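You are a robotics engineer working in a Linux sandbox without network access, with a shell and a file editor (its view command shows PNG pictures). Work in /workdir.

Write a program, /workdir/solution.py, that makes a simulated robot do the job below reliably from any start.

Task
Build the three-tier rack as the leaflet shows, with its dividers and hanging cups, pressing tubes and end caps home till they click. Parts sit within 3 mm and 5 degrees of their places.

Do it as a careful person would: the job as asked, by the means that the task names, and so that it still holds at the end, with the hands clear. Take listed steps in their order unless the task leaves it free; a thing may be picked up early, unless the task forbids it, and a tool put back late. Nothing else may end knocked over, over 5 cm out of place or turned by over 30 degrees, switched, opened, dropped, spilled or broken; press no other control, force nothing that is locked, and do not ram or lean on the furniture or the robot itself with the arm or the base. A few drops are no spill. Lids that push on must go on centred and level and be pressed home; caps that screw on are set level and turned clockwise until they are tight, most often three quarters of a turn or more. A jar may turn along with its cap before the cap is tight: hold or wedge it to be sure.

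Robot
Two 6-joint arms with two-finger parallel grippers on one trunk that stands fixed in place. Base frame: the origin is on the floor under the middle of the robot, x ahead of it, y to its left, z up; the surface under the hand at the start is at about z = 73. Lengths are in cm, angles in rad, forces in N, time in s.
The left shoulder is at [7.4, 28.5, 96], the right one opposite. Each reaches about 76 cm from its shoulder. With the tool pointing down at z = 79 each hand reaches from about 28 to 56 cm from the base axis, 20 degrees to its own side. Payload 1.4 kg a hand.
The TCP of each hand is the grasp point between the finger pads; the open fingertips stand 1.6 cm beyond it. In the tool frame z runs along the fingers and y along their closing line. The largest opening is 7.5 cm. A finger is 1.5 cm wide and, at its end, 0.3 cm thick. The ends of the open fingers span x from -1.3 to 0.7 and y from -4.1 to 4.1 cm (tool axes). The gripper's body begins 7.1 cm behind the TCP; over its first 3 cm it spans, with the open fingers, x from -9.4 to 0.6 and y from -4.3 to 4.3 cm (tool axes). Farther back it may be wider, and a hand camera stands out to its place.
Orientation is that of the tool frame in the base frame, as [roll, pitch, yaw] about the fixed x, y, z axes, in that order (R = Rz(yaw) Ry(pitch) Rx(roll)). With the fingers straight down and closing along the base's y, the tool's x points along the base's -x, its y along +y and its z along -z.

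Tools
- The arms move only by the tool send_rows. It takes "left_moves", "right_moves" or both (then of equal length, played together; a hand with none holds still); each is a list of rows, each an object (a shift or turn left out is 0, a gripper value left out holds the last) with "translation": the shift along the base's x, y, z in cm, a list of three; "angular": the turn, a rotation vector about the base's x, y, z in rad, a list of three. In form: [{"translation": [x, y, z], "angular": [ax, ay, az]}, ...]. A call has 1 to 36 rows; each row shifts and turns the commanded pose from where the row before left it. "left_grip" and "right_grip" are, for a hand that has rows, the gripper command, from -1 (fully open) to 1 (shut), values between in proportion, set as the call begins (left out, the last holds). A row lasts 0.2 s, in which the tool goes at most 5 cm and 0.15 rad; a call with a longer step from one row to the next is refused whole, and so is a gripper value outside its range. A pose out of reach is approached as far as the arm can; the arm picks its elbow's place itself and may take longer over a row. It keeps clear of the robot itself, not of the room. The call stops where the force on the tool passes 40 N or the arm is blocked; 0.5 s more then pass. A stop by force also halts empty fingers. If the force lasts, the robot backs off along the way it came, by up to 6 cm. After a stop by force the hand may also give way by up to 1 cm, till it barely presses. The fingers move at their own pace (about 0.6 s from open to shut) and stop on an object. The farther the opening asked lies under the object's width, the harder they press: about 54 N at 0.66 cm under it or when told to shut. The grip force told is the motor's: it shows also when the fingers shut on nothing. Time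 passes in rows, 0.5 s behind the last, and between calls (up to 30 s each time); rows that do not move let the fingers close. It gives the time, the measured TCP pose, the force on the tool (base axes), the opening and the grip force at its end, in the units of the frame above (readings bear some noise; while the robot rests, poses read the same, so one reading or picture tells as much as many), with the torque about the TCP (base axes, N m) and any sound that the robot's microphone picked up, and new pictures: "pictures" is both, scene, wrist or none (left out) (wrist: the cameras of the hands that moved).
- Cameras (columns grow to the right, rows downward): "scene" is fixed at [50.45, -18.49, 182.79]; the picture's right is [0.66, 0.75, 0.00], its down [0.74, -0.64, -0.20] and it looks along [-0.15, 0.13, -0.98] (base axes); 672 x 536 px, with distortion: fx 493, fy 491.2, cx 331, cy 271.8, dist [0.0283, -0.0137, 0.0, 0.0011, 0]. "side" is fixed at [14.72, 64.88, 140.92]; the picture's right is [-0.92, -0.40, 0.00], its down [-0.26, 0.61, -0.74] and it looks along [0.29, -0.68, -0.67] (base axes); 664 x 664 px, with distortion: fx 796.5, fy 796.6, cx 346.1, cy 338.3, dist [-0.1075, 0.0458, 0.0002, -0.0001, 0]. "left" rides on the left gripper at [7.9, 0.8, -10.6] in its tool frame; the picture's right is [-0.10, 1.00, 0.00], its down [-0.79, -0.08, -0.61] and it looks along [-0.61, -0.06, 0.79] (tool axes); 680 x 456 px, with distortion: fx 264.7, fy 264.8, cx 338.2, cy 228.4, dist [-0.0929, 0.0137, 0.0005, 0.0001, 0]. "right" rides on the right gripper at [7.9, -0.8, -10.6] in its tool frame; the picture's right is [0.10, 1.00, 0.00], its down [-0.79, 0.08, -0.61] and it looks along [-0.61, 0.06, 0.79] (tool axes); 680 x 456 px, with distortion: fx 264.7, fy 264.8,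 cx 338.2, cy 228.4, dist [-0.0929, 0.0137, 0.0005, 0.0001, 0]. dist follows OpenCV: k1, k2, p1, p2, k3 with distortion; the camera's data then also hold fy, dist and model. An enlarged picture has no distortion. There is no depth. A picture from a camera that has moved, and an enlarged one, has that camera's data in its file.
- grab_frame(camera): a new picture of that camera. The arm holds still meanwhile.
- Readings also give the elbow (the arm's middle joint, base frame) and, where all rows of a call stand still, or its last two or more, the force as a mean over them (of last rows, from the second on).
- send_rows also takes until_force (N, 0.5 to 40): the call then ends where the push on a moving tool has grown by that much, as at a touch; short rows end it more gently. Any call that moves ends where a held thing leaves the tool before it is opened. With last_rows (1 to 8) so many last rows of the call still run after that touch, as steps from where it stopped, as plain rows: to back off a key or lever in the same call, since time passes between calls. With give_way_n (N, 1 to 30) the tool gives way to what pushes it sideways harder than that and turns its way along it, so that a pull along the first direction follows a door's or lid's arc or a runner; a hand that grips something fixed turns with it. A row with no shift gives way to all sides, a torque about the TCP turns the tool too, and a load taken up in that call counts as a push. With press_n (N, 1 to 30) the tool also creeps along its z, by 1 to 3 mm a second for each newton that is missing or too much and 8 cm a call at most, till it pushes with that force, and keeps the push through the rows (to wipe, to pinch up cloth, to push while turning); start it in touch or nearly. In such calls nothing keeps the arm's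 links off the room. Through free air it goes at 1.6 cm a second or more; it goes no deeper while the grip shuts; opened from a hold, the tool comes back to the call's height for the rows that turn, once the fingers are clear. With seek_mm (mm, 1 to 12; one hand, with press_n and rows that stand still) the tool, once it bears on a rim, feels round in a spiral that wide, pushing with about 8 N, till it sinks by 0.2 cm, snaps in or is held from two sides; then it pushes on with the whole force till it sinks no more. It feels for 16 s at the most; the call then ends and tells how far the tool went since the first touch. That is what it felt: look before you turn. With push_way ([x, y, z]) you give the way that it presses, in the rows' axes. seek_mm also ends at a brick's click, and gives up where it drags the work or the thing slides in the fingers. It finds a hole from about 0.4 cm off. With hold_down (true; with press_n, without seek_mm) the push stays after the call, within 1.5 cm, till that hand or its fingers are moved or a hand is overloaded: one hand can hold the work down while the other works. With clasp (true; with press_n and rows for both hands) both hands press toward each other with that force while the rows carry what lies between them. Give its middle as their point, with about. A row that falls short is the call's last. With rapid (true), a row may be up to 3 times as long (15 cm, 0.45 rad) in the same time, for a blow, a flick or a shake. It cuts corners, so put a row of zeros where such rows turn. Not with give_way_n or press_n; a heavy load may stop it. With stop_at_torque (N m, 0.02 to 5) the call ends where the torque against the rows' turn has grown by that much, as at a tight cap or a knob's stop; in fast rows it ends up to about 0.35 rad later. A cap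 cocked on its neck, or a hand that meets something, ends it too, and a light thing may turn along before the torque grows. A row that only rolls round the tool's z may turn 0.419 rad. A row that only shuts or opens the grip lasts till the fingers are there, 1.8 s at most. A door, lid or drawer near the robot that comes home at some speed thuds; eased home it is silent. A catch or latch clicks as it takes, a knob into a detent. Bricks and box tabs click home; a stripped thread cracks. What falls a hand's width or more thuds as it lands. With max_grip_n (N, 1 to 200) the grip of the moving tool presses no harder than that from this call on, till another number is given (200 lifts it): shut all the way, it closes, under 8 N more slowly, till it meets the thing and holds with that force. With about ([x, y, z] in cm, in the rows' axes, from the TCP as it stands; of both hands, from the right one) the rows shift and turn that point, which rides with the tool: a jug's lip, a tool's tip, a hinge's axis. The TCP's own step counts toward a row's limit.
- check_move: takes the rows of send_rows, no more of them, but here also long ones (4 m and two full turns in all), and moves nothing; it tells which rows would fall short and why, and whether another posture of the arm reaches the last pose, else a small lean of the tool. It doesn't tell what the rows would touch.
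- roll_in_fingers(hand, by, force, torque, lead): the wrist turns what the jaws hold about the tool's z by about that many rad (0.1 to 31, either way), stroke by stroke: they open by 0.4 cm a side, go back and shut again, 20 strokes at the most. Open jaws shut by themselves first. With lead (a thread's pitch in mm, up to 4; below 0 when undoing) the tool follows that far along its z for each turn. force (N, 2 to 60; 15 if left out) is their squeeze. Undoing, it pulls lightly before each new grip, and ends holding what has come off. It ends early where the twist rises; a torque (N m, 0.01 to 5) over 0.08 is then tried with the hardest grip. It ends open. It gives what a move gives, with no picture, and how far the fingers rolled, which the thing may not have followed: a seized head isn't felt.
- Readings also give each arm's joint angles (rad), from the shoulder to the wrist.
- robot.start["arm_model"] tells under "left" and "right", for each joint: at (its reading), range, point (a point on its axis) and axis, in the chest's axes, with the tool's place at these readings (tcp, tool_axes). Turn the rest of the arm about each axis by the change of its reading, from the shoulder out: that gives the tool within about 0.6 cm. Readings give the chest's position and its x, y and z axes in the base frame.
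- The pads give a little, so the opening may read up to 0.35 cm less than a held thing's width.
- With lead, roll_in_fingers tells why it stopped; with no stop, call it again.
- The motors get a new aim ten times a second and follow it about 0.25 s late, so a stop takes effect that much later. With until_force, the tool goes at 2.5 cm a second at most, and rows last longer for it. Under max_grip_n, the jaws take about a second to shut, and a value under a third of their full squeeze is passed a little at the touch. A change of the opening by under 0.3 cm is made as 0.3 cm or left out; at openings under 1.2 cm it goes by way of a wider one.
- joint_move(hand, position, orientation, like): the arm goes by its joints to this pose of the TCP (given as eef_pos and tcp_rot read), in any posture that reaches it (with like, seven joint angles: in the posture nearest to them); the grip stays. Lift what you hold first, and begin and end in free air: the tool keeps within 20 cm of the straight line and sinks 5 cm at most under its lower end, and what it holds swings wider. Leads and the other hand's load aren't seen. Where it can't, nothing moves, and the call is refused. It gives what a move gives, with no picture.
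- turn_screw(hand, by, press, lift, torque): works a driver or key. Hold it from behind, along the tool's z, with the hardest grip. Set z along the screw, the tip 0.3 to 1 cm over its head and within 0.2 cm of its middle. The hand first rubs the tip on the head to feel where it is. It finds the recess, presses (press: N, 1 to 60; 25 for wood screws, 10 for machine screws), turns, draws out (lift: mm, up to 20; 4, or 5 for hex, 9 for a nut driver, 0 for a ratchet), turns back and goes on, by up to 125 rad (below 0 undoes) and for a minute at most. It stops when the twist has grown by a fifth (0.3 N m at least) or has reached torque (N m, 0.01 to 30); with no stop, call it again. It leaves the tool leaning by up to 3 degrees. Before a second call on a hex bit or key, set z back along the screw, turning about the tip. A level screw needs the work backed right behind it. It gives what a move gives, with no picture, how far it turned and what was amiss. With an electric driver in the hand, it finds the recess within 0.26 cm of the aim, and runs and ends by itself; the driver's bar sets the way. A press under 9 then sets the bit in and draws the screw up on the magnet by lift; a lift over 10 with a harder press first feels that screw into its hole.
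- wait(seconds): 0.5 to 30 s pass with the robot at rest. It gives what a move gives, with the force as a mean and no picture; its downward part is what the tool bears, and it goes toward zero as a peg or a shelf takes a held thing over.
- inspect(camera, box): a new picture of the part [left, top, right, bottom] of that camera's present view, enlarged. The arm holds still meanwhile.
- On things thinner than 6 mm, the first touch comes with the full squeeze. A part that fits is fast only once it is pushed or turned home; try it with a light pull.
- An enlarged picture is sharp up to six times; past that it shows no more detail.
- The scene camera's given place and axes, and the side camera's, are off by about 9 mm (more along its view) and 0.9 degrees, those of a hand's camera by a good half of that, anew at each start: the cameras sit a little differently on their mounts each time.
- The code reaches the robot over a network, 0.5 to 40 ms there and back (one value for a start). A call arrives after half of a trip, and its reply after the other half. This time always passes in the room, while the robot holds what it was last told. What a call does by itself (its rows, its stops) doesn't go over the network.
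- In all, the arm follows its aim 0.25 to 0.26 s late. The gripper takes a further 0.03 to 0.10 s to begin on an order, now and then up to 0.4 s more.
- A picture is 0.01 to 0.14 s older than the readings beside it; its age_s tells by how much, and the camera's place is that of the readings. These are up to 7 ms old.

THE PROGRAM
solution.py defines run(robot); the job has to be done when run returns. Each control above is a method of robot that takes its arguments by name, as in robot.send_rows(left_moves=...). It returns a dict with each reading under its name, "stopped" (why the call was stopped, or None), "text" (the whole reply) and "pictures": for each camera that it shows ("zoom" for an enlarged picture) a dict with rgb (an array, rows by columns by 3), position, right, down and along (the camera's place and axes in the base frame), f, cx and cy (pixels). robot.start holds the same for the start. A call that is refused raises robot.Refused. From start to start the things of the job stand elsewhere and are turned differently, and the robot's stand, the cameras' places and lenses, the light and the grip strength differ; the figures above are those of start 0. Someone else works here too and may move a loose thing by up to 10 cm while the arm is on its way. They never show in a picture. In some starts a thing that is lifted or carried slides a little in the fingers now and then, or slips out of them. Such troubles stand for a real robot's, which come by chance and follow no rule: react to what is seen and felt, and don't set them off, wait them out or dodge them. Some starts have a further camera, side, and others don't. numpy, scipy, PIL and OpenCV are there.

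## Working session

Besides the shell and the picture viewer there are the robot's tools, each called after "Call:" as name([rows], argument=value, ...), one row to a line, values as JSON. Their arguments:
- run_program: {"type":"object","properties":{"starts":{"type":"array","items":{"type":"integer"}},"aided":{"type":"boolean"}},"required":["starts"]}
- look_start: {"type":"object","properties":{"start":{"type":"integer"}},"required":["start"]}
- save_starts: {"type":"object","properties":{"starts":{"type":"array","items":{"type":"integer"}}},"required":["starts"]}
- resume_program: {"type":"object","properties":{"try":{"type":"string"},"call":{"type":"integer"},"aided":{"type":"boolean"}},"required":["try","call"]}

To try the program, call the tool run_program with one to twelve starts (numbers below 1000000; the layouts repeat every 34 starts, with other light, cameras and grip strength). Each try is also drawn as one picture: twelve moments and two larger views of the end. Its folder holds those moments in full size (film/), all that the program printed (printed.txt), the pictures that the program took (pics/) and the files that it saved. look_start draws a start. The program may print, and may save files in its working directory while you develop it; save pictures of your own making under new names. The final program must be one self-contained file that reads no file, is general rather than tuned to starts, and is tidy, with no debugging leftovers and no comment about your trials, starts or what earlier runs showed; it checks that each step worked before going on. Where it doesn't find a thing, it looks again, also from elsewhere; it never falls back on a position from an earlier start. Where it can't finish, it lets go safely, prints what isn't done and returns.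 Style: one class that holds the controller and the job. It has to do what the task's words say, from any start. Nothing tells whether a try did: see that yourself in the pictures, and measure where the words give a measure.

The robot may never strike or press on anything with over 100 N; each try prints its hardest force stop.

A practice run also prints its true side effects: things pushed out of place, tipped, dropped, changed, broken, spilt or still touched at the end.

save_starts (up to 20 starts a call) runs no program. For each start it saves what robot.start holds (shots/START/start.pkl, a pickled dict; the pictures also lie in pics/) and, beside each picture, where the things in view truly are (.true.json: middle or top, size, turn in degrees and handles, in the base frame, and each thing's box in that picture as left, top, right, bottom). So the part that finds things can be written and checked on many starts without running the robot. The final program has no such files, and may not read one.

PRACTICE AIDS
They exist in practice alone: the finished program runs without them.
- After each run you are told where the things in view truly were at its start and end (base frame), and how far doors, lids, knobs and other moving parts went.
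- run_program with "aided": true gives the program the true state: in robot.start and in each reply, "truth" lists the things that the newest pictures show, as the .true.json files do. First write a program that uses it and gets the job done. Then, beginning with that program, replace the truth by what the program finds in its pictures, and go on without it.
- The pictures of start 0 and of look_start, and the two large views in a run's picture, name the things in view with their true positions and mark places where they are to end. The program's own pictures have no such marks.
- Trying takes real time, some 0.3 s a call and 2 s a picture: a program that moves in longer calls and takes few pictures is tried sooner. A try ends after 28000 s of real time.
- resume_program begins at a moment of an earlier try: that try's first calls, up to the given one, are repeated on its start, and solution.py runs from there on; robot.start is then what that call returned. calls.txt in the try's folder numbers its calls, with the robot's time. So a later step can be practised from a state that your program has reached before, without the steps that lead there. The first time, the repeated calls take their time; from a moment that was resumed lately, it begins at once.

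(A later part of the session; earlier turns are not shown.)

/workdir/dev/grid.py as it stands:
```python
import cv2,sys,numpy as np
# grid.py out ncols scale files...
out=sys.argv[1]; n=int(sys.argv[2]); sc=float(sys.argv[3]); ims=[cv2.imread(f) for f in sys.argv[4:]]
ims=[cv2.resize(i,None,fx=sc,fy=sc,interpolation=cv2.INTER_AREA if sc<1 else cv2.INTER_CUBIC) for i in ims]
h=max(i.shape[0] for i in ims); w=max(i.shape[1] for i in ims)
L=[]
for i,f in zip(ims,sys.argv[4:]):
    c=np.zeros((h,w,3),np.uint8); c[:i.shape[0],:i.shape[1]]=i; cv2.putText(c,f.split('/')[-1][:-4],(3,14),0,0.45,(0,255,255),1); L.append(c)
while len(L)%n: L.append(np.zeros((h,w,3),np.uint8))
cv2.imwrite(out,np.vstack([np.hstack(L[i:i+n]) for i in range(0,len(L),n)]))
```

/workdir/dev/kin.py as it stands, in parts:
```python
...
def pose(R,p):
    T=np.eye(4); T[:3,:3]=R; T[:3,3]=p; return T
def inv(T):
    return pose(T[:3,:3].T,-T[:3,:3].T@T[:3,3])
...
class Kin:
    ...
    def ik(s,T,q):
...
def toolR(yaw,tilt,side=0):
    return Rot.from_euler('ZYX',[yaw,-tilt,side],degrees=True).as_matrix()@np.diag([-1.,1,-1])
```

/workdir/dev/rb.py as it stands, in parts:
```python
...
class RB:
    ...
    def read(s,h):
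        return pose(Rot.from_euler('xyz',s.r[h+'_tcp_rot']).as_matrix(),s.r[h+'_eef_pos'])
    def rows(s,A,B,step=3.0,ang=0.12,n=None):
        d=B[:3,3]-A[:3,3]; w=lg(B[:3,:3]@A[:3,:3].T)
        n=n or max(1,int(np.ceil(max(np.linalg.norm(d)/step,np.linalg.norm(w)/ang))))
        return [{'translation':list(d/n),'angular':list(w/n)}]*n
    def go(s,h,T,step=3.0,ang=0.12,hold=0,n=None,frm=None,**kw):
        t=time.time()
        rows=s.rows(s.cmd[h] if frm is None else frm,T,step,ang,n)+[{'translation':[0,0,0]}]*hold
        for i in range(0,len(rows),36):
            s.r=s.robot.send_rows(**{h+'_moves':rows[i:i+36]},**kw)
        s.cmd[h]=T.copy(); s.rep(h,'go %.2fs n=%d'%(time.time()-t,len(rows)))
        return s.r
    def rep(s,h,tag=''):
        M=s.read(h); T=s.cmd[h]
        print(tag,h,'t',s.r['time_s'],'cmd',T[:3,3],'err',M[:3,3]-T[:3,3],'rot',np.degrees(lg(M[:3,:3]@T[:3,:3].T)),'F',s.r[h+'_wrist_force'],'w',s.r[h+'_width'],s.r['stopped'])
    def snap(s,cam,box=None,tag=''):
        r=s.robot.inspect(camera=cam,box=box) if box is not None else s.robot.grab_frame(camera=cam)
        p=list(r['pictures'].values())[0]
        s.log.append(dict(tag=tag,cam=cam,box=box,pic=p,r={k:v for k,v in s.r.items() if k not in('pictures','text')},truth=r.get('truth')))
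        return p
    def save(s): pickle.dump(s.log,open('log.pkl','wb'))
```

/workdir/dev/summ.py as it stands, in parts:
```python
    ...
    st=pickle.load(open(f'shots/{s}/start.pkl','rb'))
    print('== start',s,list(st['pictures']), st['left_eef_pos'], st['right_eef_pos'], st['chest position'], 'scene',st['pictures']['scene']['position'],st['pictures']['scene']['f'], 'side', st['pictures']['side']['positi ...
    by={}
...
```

View /workdir/dev/g.png

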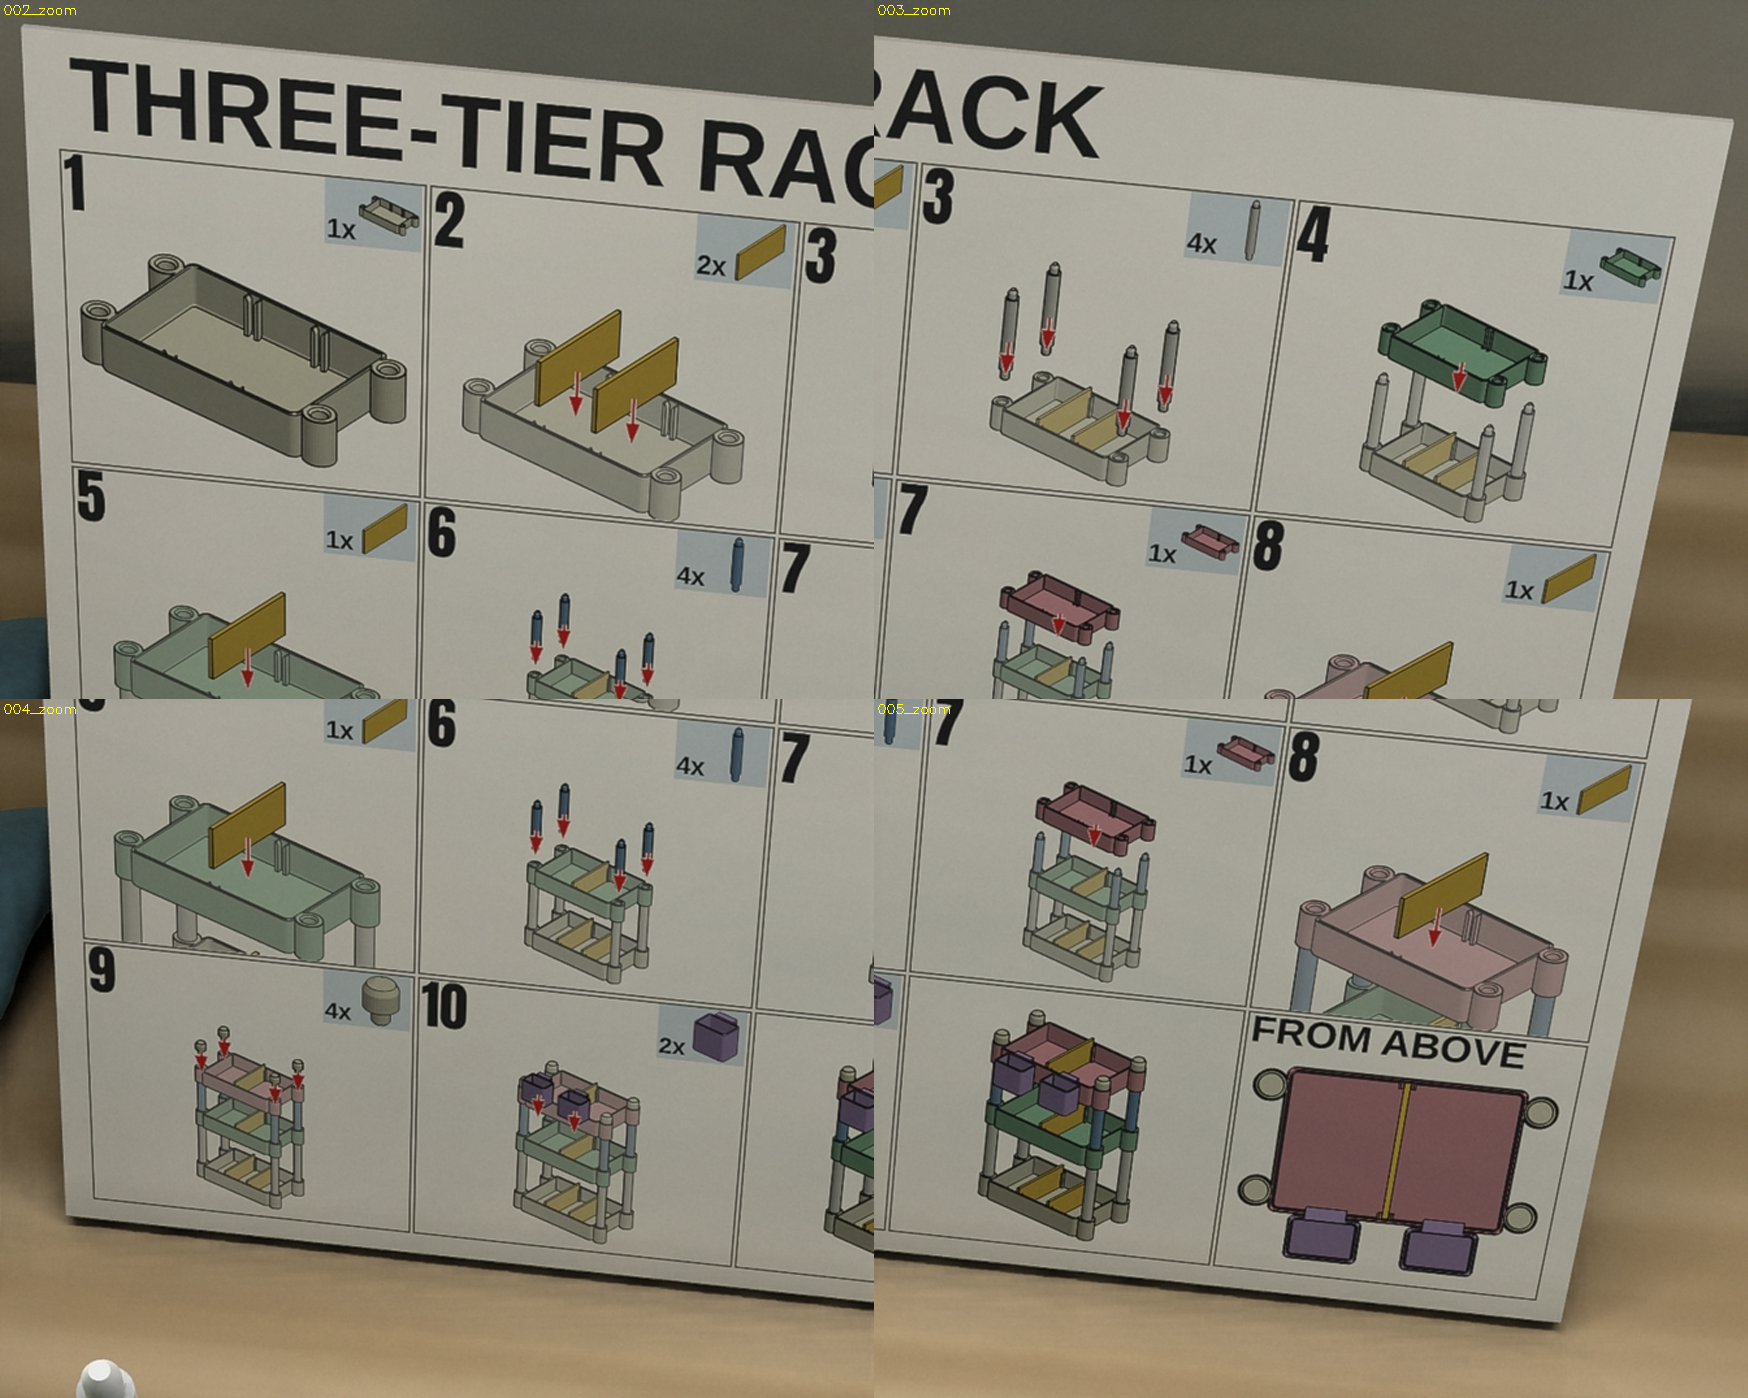

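```bash
cd /workdir; P=runs/005_start7/pics; python3 dev/grid.py dev/g.png 2 1 $P/047_left.png $P/052_left.png $P/049_side.png $P/048_zoom.png
```

```text
(no output)
```

View /workdir/dev/g.png

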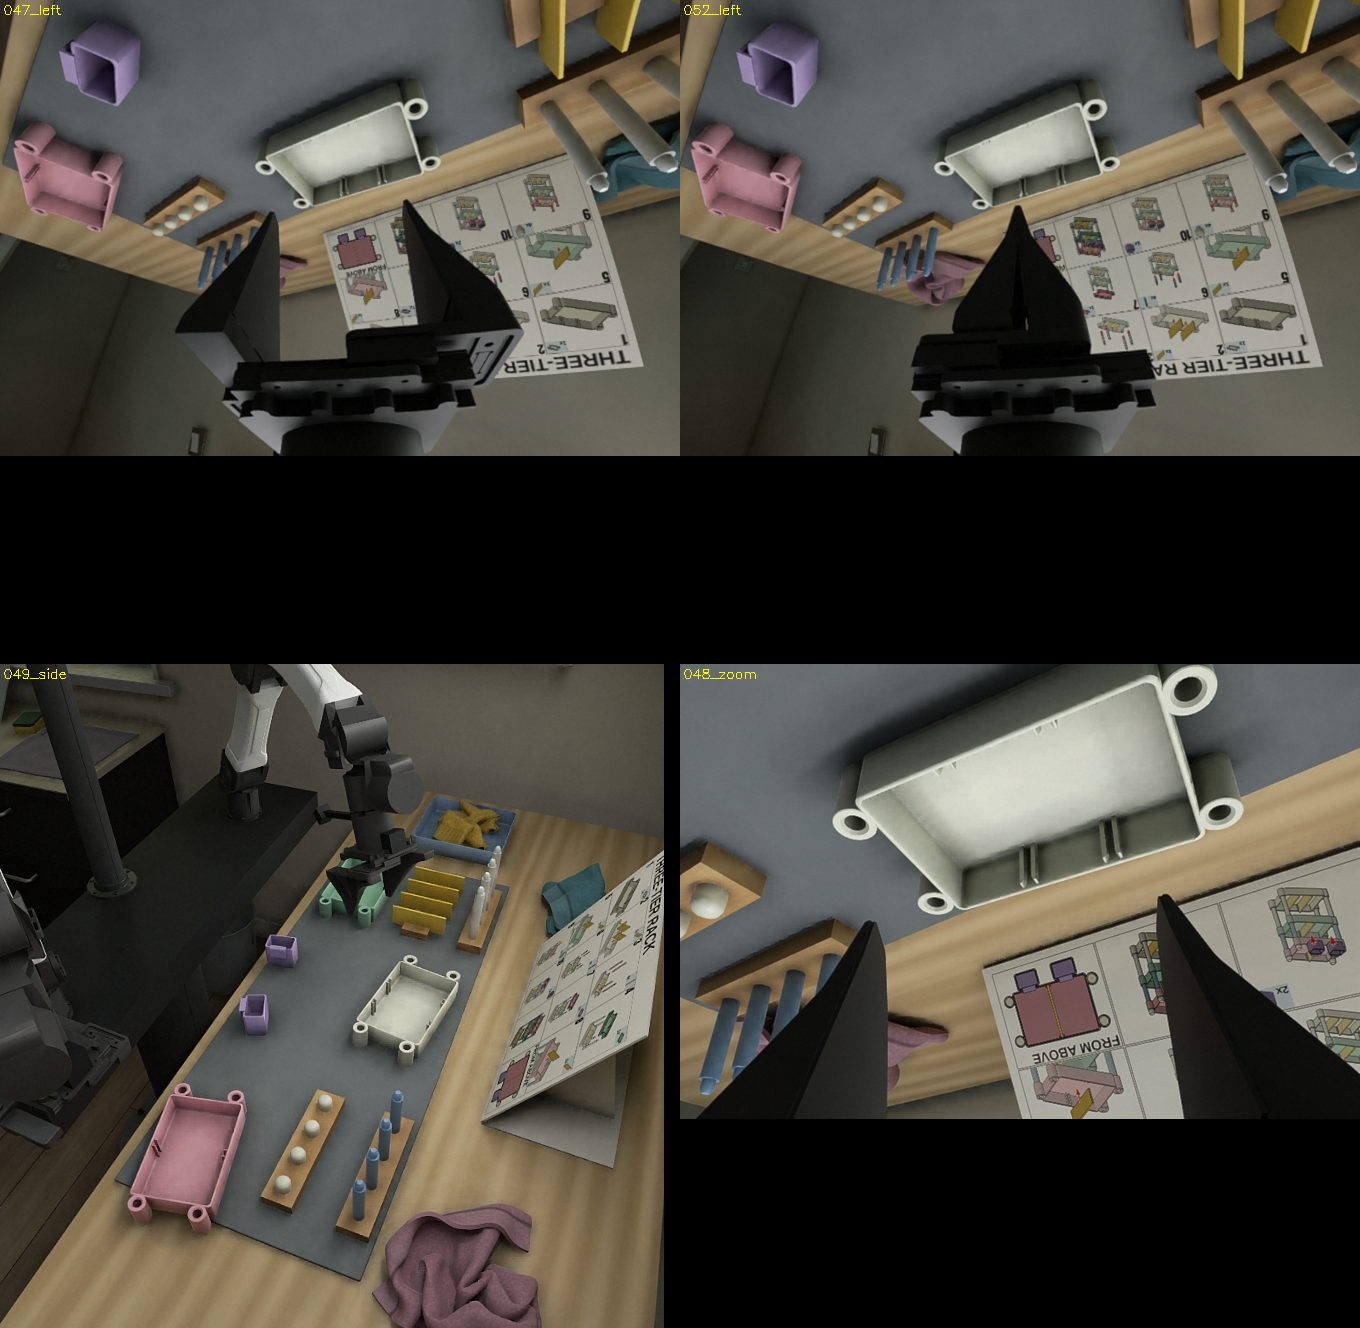

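```bash
cd /workdir; cat >> dev/rb.py <<'E'
    def campose(s,h):
        return s.read(h)@s.mount[h]
    def setup(s):
        s.mount={}
        for h in ('left','right'):
            p=s.robot.start['pictures'][h]
            C=pose(np.array([p['right'],p['down'],p['along']]).T,p['position'])
            s.mount[h]=inv(s.read(h))@C
        s.P={c:p for c,p in s.robot.start['pictures'].items()}
    def zoomat(s,cam,X,rad,tag=''):
        p=s.P[cam]
        C=s.campose(cam) if cam in s.mount else pose(np.array([p['right'],p['down'],p['along']]).T,p['position'])
        x=C[:3,:3].T@(np.array(X,float)-C[:3,3]); u=x[:2]/x[2]; r2=u@u
        u=u*(1+p['dist'][0]*r2+p['dist'][1]*r2*r2)*p['f']+[p['cx'],p['cy']]
        H,W=p['rgb'].shape[:2]
        hh=min(H/2,max(H/12,rad/x[2]*p['f'])); ww=hh*W/H
        u=np.clip(u,[ww,hh],[W-ww,H-hh])
        return s.snap(cam,[int(u[0]-ww),int(u[1]-hh),int(u[0]+ww),int(u[1]+hh)],tag)
    def grip(s,h,w,**kw):
        s.r=s.robot.send_rows(**{h+'_moves':[{'translation':[0,0,0]}],h+'_grip':float(np.clip(1-2*w/7.5,-1,1))},**kw); s.rep(h,'grip')
E
cat > solution.py <<'E'
import sys; sys.path.insert(0,'/workdir/dev')
from rb import *
def run(robot):
    b=RB(robot); b.setup()
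    L,R='left','right'
    kin={h:Kin(robot.start['arm_model'][h],np.array([0,0,96.])) for h in (L,R)}
    def ok(h,T):
        return kin[h].ik(T,np.array([0,.3,1.5,1.0,1.57,0]))[1]<0.05
    tray=np.array([44.9,4.9,76.5])
    b.go(L,pose(toolR(0,15),[36,35,100]))
    b.snap('scene'); b.zoomat('scene',tray,11,'tray'); b.zoomat('side',tray,11,'tray')
    rng=np.random.default_rng(1)
    for h,sg in ((L,-1),(R,1)):
        n=0
        while n<22:
            yaw=sg*rng.uniform(-50,115); tilt=rng.uniform(-5,45); side=rng.uniform(-15,15)
            Rm=toolR(yaw,tilt,side)
            d=rng.uniform(8,20)
            T=pose(Rm,tray-Rm@np.array([rng.uniform(-3,4),rng.uniform(-4,4),d]))
            if T[2,3]<84 or T[2,3]>100 or abs(T[1,3]-4)>10 or T[0,3]>50 or not ok(h,T): continue
            if (T@b.mount[h])[2,3]<91: continue
            b.go(h,T); b.zoomat(h,tray,8.5,'tray'); n+=1
            if n%5==0: b.snap(h,None,'full')
        b.go(h,pose(toolR(0,15),[36,-sg*10,100]))
        b.go(h,pose(toolR(0,15),[36,-sg*35,100]))
    # right: lying cap and cups
    b.go(R,pose(toolR(0,10),[42,-14,82])); b.snap(R,None,'caps'); b.zoomat(R,[45,-12.5,74.6],3,'cap'); b.zoomat(R,[45.4,-20,76],4,'cap')
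    b.go(R,pose(toolR(0,35),[50,-20,88])); b.zoomat(R,[55.9,-21.8,83],2.5,'bluetop')
    b.go(R,pose(toolR(45,20),[36,-14,92]))
    cup=np.array([25.3,-2.3,76])
    for yaw,tilt in ((90,30),(30,35),(130,25)):
        Rm=toolR(yaw,tilt); b.go(R,pose(Rm,cup-Rm@np.array([2,0,7.5]))); b.zoomat(R,cup,3.8,'cup')
    b.go(R,pose(toolR(45,20),[36,-14,95]))
    # left picks a tube and shows it
    b.grip(L,4.0)
    b.go(L,pose(toolR(0,25),[52,27,92])); b.snap(L,None,'tubes'); b.zoomat(L,[55.9,27,85.5],2.5,'whitetop')
    b.go(L,pose(toolR(0,25),[55.9,27,83.5])); b.snap(L,None,'pregrip')
    b.grip(L,0); b.snap(L,None,'grip')
    b.go(L,pose(toolR(0,25),[55.9,27,88]),step=1); b.go(L,pose(toolR(0,25),[50,22,97]))
    b.go(L,pose(toolR(0,25),[42,10,97])); b.snap(L,None,'held')
    b.go(R,pose(toolR(90,45),[42,-6,92])); b.snap(R,None,'gripside')
    b.zoomat(R,[42,10,88],2.5,'tubebottom'); b.zoomat(R,[42,10,97],4,'tips'); b.zoomat(R,[39,10,103],11,'hand'); b.zoomat('side',[39,10,103],14,'hand')
    b.grip(R,7.5)
    b.save()
E
```

```text
(no output)
```

Call:
run_program(starts=[8])

```text
start 8: the program ran to its end; ended at 166 s after 137 calls; force stops 0; side effects: rack long3 is still touched; picture: runs/006_start8/film.png
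truly, at the start (base frame, cm): cream rack tray middle [44.9, 4.9, 75.4], turned -90.0 degrees; green rack tray middle [30.1, 36.4, 75.4], turned 76.0 degrees; pink rack tray middle [30.3, -29.3, 75.4], turned 85.0 degrees; yellow tray divider middle [45.4, 40.8, 76.2], turned -90.0 degrees; yellow tray divider middle [45.4, 36.2, 76.2], turned -90.0 degrees; yellow tray divider middle [45.4, 31.6, 76.2], turned -90.0 degrees; yellow tray divider middle [45.4, 27.0, 76.2], turned -90.0 degrees; purple hanging cup middle [31.9, 13.8, 76.0], turned 75.0 degrees; purple hanging cup middle [25.3, -2.3, 76.0], turned -15.0 degrees; long white tube middle [55.9, 40.8, 80.2], turned -90.0 degrees; long white tube middle [55.9, 36.2, 80.2], turned -90.0 degrees; long white tube middle [55.9, 31.6, 80.2], turned -90.0 degrees; long white tube middle [55.9, 27.0, 80.2], turned -90.0 degrees; short blue tube middle [55.9, -17.2, 79.0], turned -90.0 degrees; short blue tube middle [55.9, -21.8, 79.0], turned -90.0 degrees; short blue tube middle [55.9, -26.4, 79.0], turned -90.0 degrees
truly, at the end (base frame, cm): cream rack tray middle [44.9, 4.9, 75.4], turned -90.0 degrees; green rack tray middle [30.1, 36.4, 75.4], turned 76.0 degrees; pink rack tray middle [30.3, -29.3, 75.4], turned 85.0 degrees; yellow tray divider middle [45.4, 40.8, 76.2], turned -90.0 degrees; yellow tray divider middle [45.4, 36.2, 76.2], turned -90.0 degrees; yellow tray divider middle [45.4, 31.6, 76.2], turned -90.0 degrees; yellow tray divider middle [45.4, 27.0, 76.2], turned -90.0 degrees; purple hanging cup middle [31.9, 13.8, 76.0], turned 75.0 degrees; purple hanging cup middle [25.3, -2.3, 76.0], turned -15.0 degrees; long white tube middle [55.9, 40.8, 80.2], turned -91.0 degrees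; long white tube middle [55.8, 36.2, 80.2], turned -91.0 degrees; long white tube middle [55.8, 31.6, 80.2], turned -91.0 degrees; long white tube middle [42.0, 9.8, 93.4], turned -90.0 degrees; short blue tube middle [55.9, -17.2, 79.0], turned -90.0 degrees; short blue tube middle [55.9, -21.8, 79.0], turned -90.0 degrees; short blue tube middle [55.9, -26.4, 79.0], turned -90.0 degrees
rot [-0.48   0.322 -0.186] F [-2.8, -1.1, -1.4] w 7.49 None
go 4.12s n=18 right t 131.0 cmd [42.521  5.862 89.538] err [0.199 0.178 0.292] rot [ 0.428 -0.288  0.296] F [2.3, 1.8, -0.2] w 7.49 None
go 1.94s n=7 right t 133.0 cmd [ 36. -10. 100.] err [ 0.11  0.31 -0.04] rot [-0.31   0.102  0.41 ] F [5.0, 3.6, 1.7] w 7.49 None
go 1.89s n=9 right t 135.4 cmd [ 36. -35. 100.] err [0.04 0.07 0.12] rot [-0.199 -0.126  0.038] F [-1.2, 0.0, -0.5] w 7.49 None
go 2.30s n=10 right t 137.9 cmd [ 42. -14.  82.] err [0.06 0.12 0.28] rot [ 0.316 -0.083  0.434] F [-5.3, -2.1, 0.2] w 7.49 None
go 1.26s n=4 right t 139.4 cmd [ 50. -20.  88.] err [0.04 0.28 0.02] rot [-0.171  0.393  0.318] F [1.3, 0.1, 0.5] w 7.49 None
go 1.78s n=7 right t 141.4 cmd [ 36. -14.  92.] err [0.16 0.07 0.02] rot [-0.139 -0.134 -0.002] F [2.7, 1.1, -0.4] w 7.49 None
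go 1.86s n=7 right t 143.4 cmd [25.3   -4.318 83.495] err [0.2   0.038 0.275] rot [-0.035 -0.426 -0.487] F [-1.4, -2.8, 0.7] w 7.49 None
go 2.34s n=9 right t 145.8 cmd [22.993 -3.632 83.291] err [0.087 0.142 0.189] rot [0.068 0.031 0.568] F [0.5, 1.4, 0.4] w 7.49 None
go 3.78s n=15 right t 149.4 cmd [26.172 -3.34  83.643] err [-0.002  0.12   0.077] rot [-0.093 -0.186  0.286] F [-2.6, -2.0, 0.4] w 7.49 None
go 3.17s n=13 right t 152.6 cmd [ 36. -14.  95.] err [-0.01  0.21 -0.08] rot [ 0.101 -0.055  0.825] F [-4.4, -0.4, -2.2] w 7.49 None
grip left t 153.7 cmd [ 36.  35. 100.] err [-0.3  0.   0.2] rot [0.199 0.218 0.03 ] F [-0.9, 0.7, -0.4] w 4.01 None
go 2.80s n=7 left t 155.7 cmd [52. 27. 92.] err [-0.31  0.07  0.32] rot [-0.082 -0.096  0.167] F [-6.7, 1.5, -2.1] w 4.01 None
go 1.27s n=4 left t 157.1 cmd [55.9 27.  83.5] err [-0.34  0.    0.34] rot [-0.083  0.019  0.339] F [-5.5, -0.3, -0.6] w 4.01 None
grip left t 158.5 cmd [55.9 27.  83.5] err [-0.22 -0.09  0.49] rot [-0.082 -0.21   0.282] F [-1.3, 0.2, -0.1] w 1.46 None
go 3.06s n=5 left t 160.1 cmd [55.9 27.  88. ] err [-0.37 -0.03 -0.17] rot [-0.085  0.592  0.282] F [3.2, -0.8, -0.8] w 1.46 None
go 2.47s n=4 left t 161.5 cmd [50. 22. 97.] err [-0.29 -0.05 -0.12] rot [-0.084  0.592  0.168] F [1.6, -0.6, 0.0] w 1.46 None
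go 2.71s n=5 left t 163.0 cmd [42. 10. 97.] err [-0.21 -0.12  0.21] rot [-0.083  0.305  0.167] F [-2.0, 1.0, -1.6] w 1.46 None
go 3.86s n=8 right t 165.3 cmd [42. -6. 92.] err [0.04 0.21 0.06] rot [-0.077 -0.511  0.109] F [-5.4, -0.6, -1.6] w 7.49 None
grip right t 166.3 cmd [42. -6. 92.] err [0.06 0.23 0.06] rot [-0.19  -0.553  0.355] F [-1.2, 0.2, 0.4] w 7.49 None
```

```bash
cd /workdir; cat > dev/showlog.py <<'E'
import pickle,sys,cv2,numpy as np
# showlog.py rundir out ncols scale idx...
L=pickle.load(open(sys.argv[1]+'/log.pkl','rb'))
if len(sys.argv)==2:
    print([(i,e['tag'],e['cam']) for i,e in enumerate(L)]); sys.exit()
n=int(sys.argv[3]); sc=float(sys.argv[4]); ims=[]
for i in map(int,sys.argv[5:]):
    im=L[i]['pic']['rgb'][...,::-1].copy(); im=cv2.resize(im,None,fx=sc,fy=sc,interpolation=cv2.INTER_AREA if sc<1 else cv2.INTER_CUBIC)
    cv2.putText(im,'%d %s'%(i,L[i]['tag']),(3,14),0,0.45,(0,255,255),1); ims.append(im)
h=max(i.shape[0] for i in ims); w=max(i.shape[1] for i in ims)
ims=[cv2.copyMakeBorder(i,0,h-i.shape[0],0,w-i.shape[1],0) for i in ims]
while len(ims)%n: ims.append(np.zeros((h,w,3),np.uint8))
cv2.imwrite(sys.argv[2],np.vstack([np.hstack(ims[i:i+n]) for i in range(0,len(ims),n)]))
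E
python3 dev/showlog.py runs/006_start8 | cut -c1100-; python3 dev/showlog.py runs/006_start8 dev/g.png 3 0.9 55 56 57 58 59 60 61 63 65 66 67 68 69 70 64
```

```text
 'right'), (50, 'tray', 'right'), (51, 'tray', 'right'), (52, 'full', 'right'), (53, 'tray', 'right'), (54, 'tray', 'right'), (55, 'caps', 'right'), (56, 'cap', 'right'), (57, 'cap', 'right'), (58, 'bluetop', 'right'), (59, 'cup', 'right'), (60, 'cup', 'right'), (61, 'cup', 'right'), (62, 'tubes', 'left'), (63, 'whitetop', 'left'), (64, 'pregrip', 'left'), (65, 'grip', 'left'), (66, 'held', 'left'), (67, 'gripside', 'right'), (68, 'tubebottom', 'right'), (69, 'tips', 'right'), (70, 'hand', 'right'), (71, 'hand', 'side')]
```

View /workdir/dev/g.png

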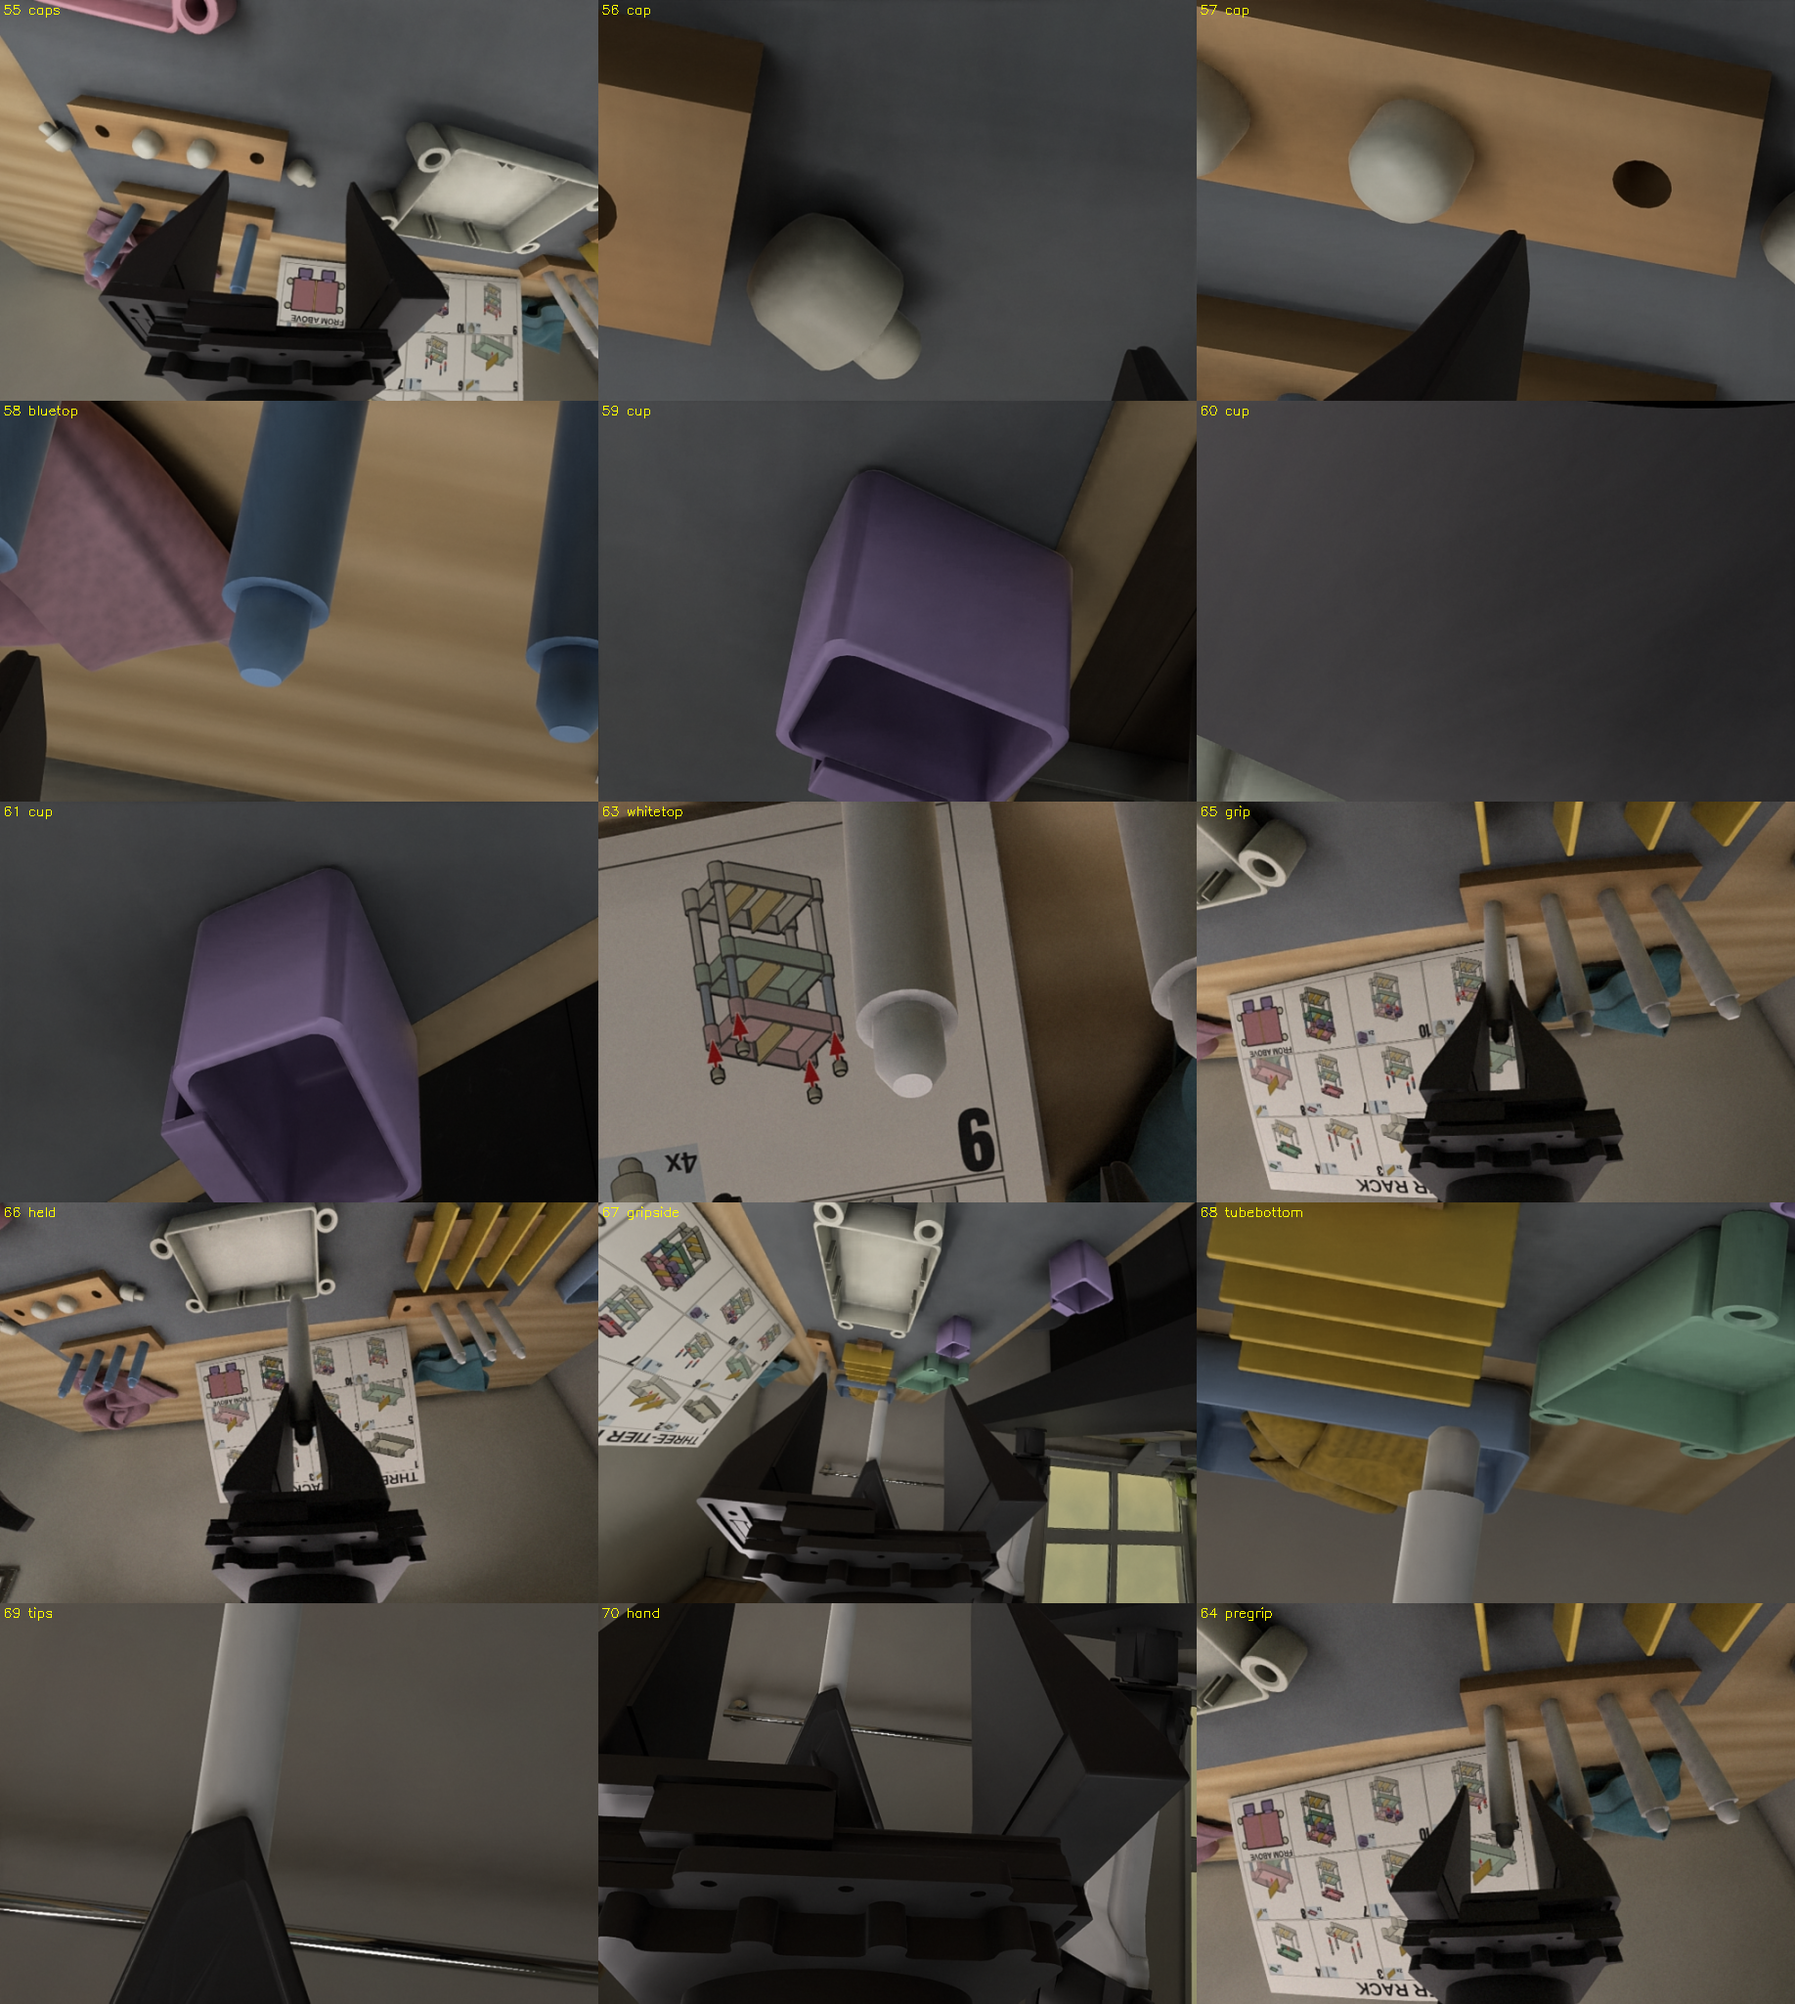

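```bash
cd /workdir
python3 dev/showlog.py runs/006_start8 dev/g.png 3 0.8 1 3 4 5 6 30 31 32 71
```

```text
(no output)
```

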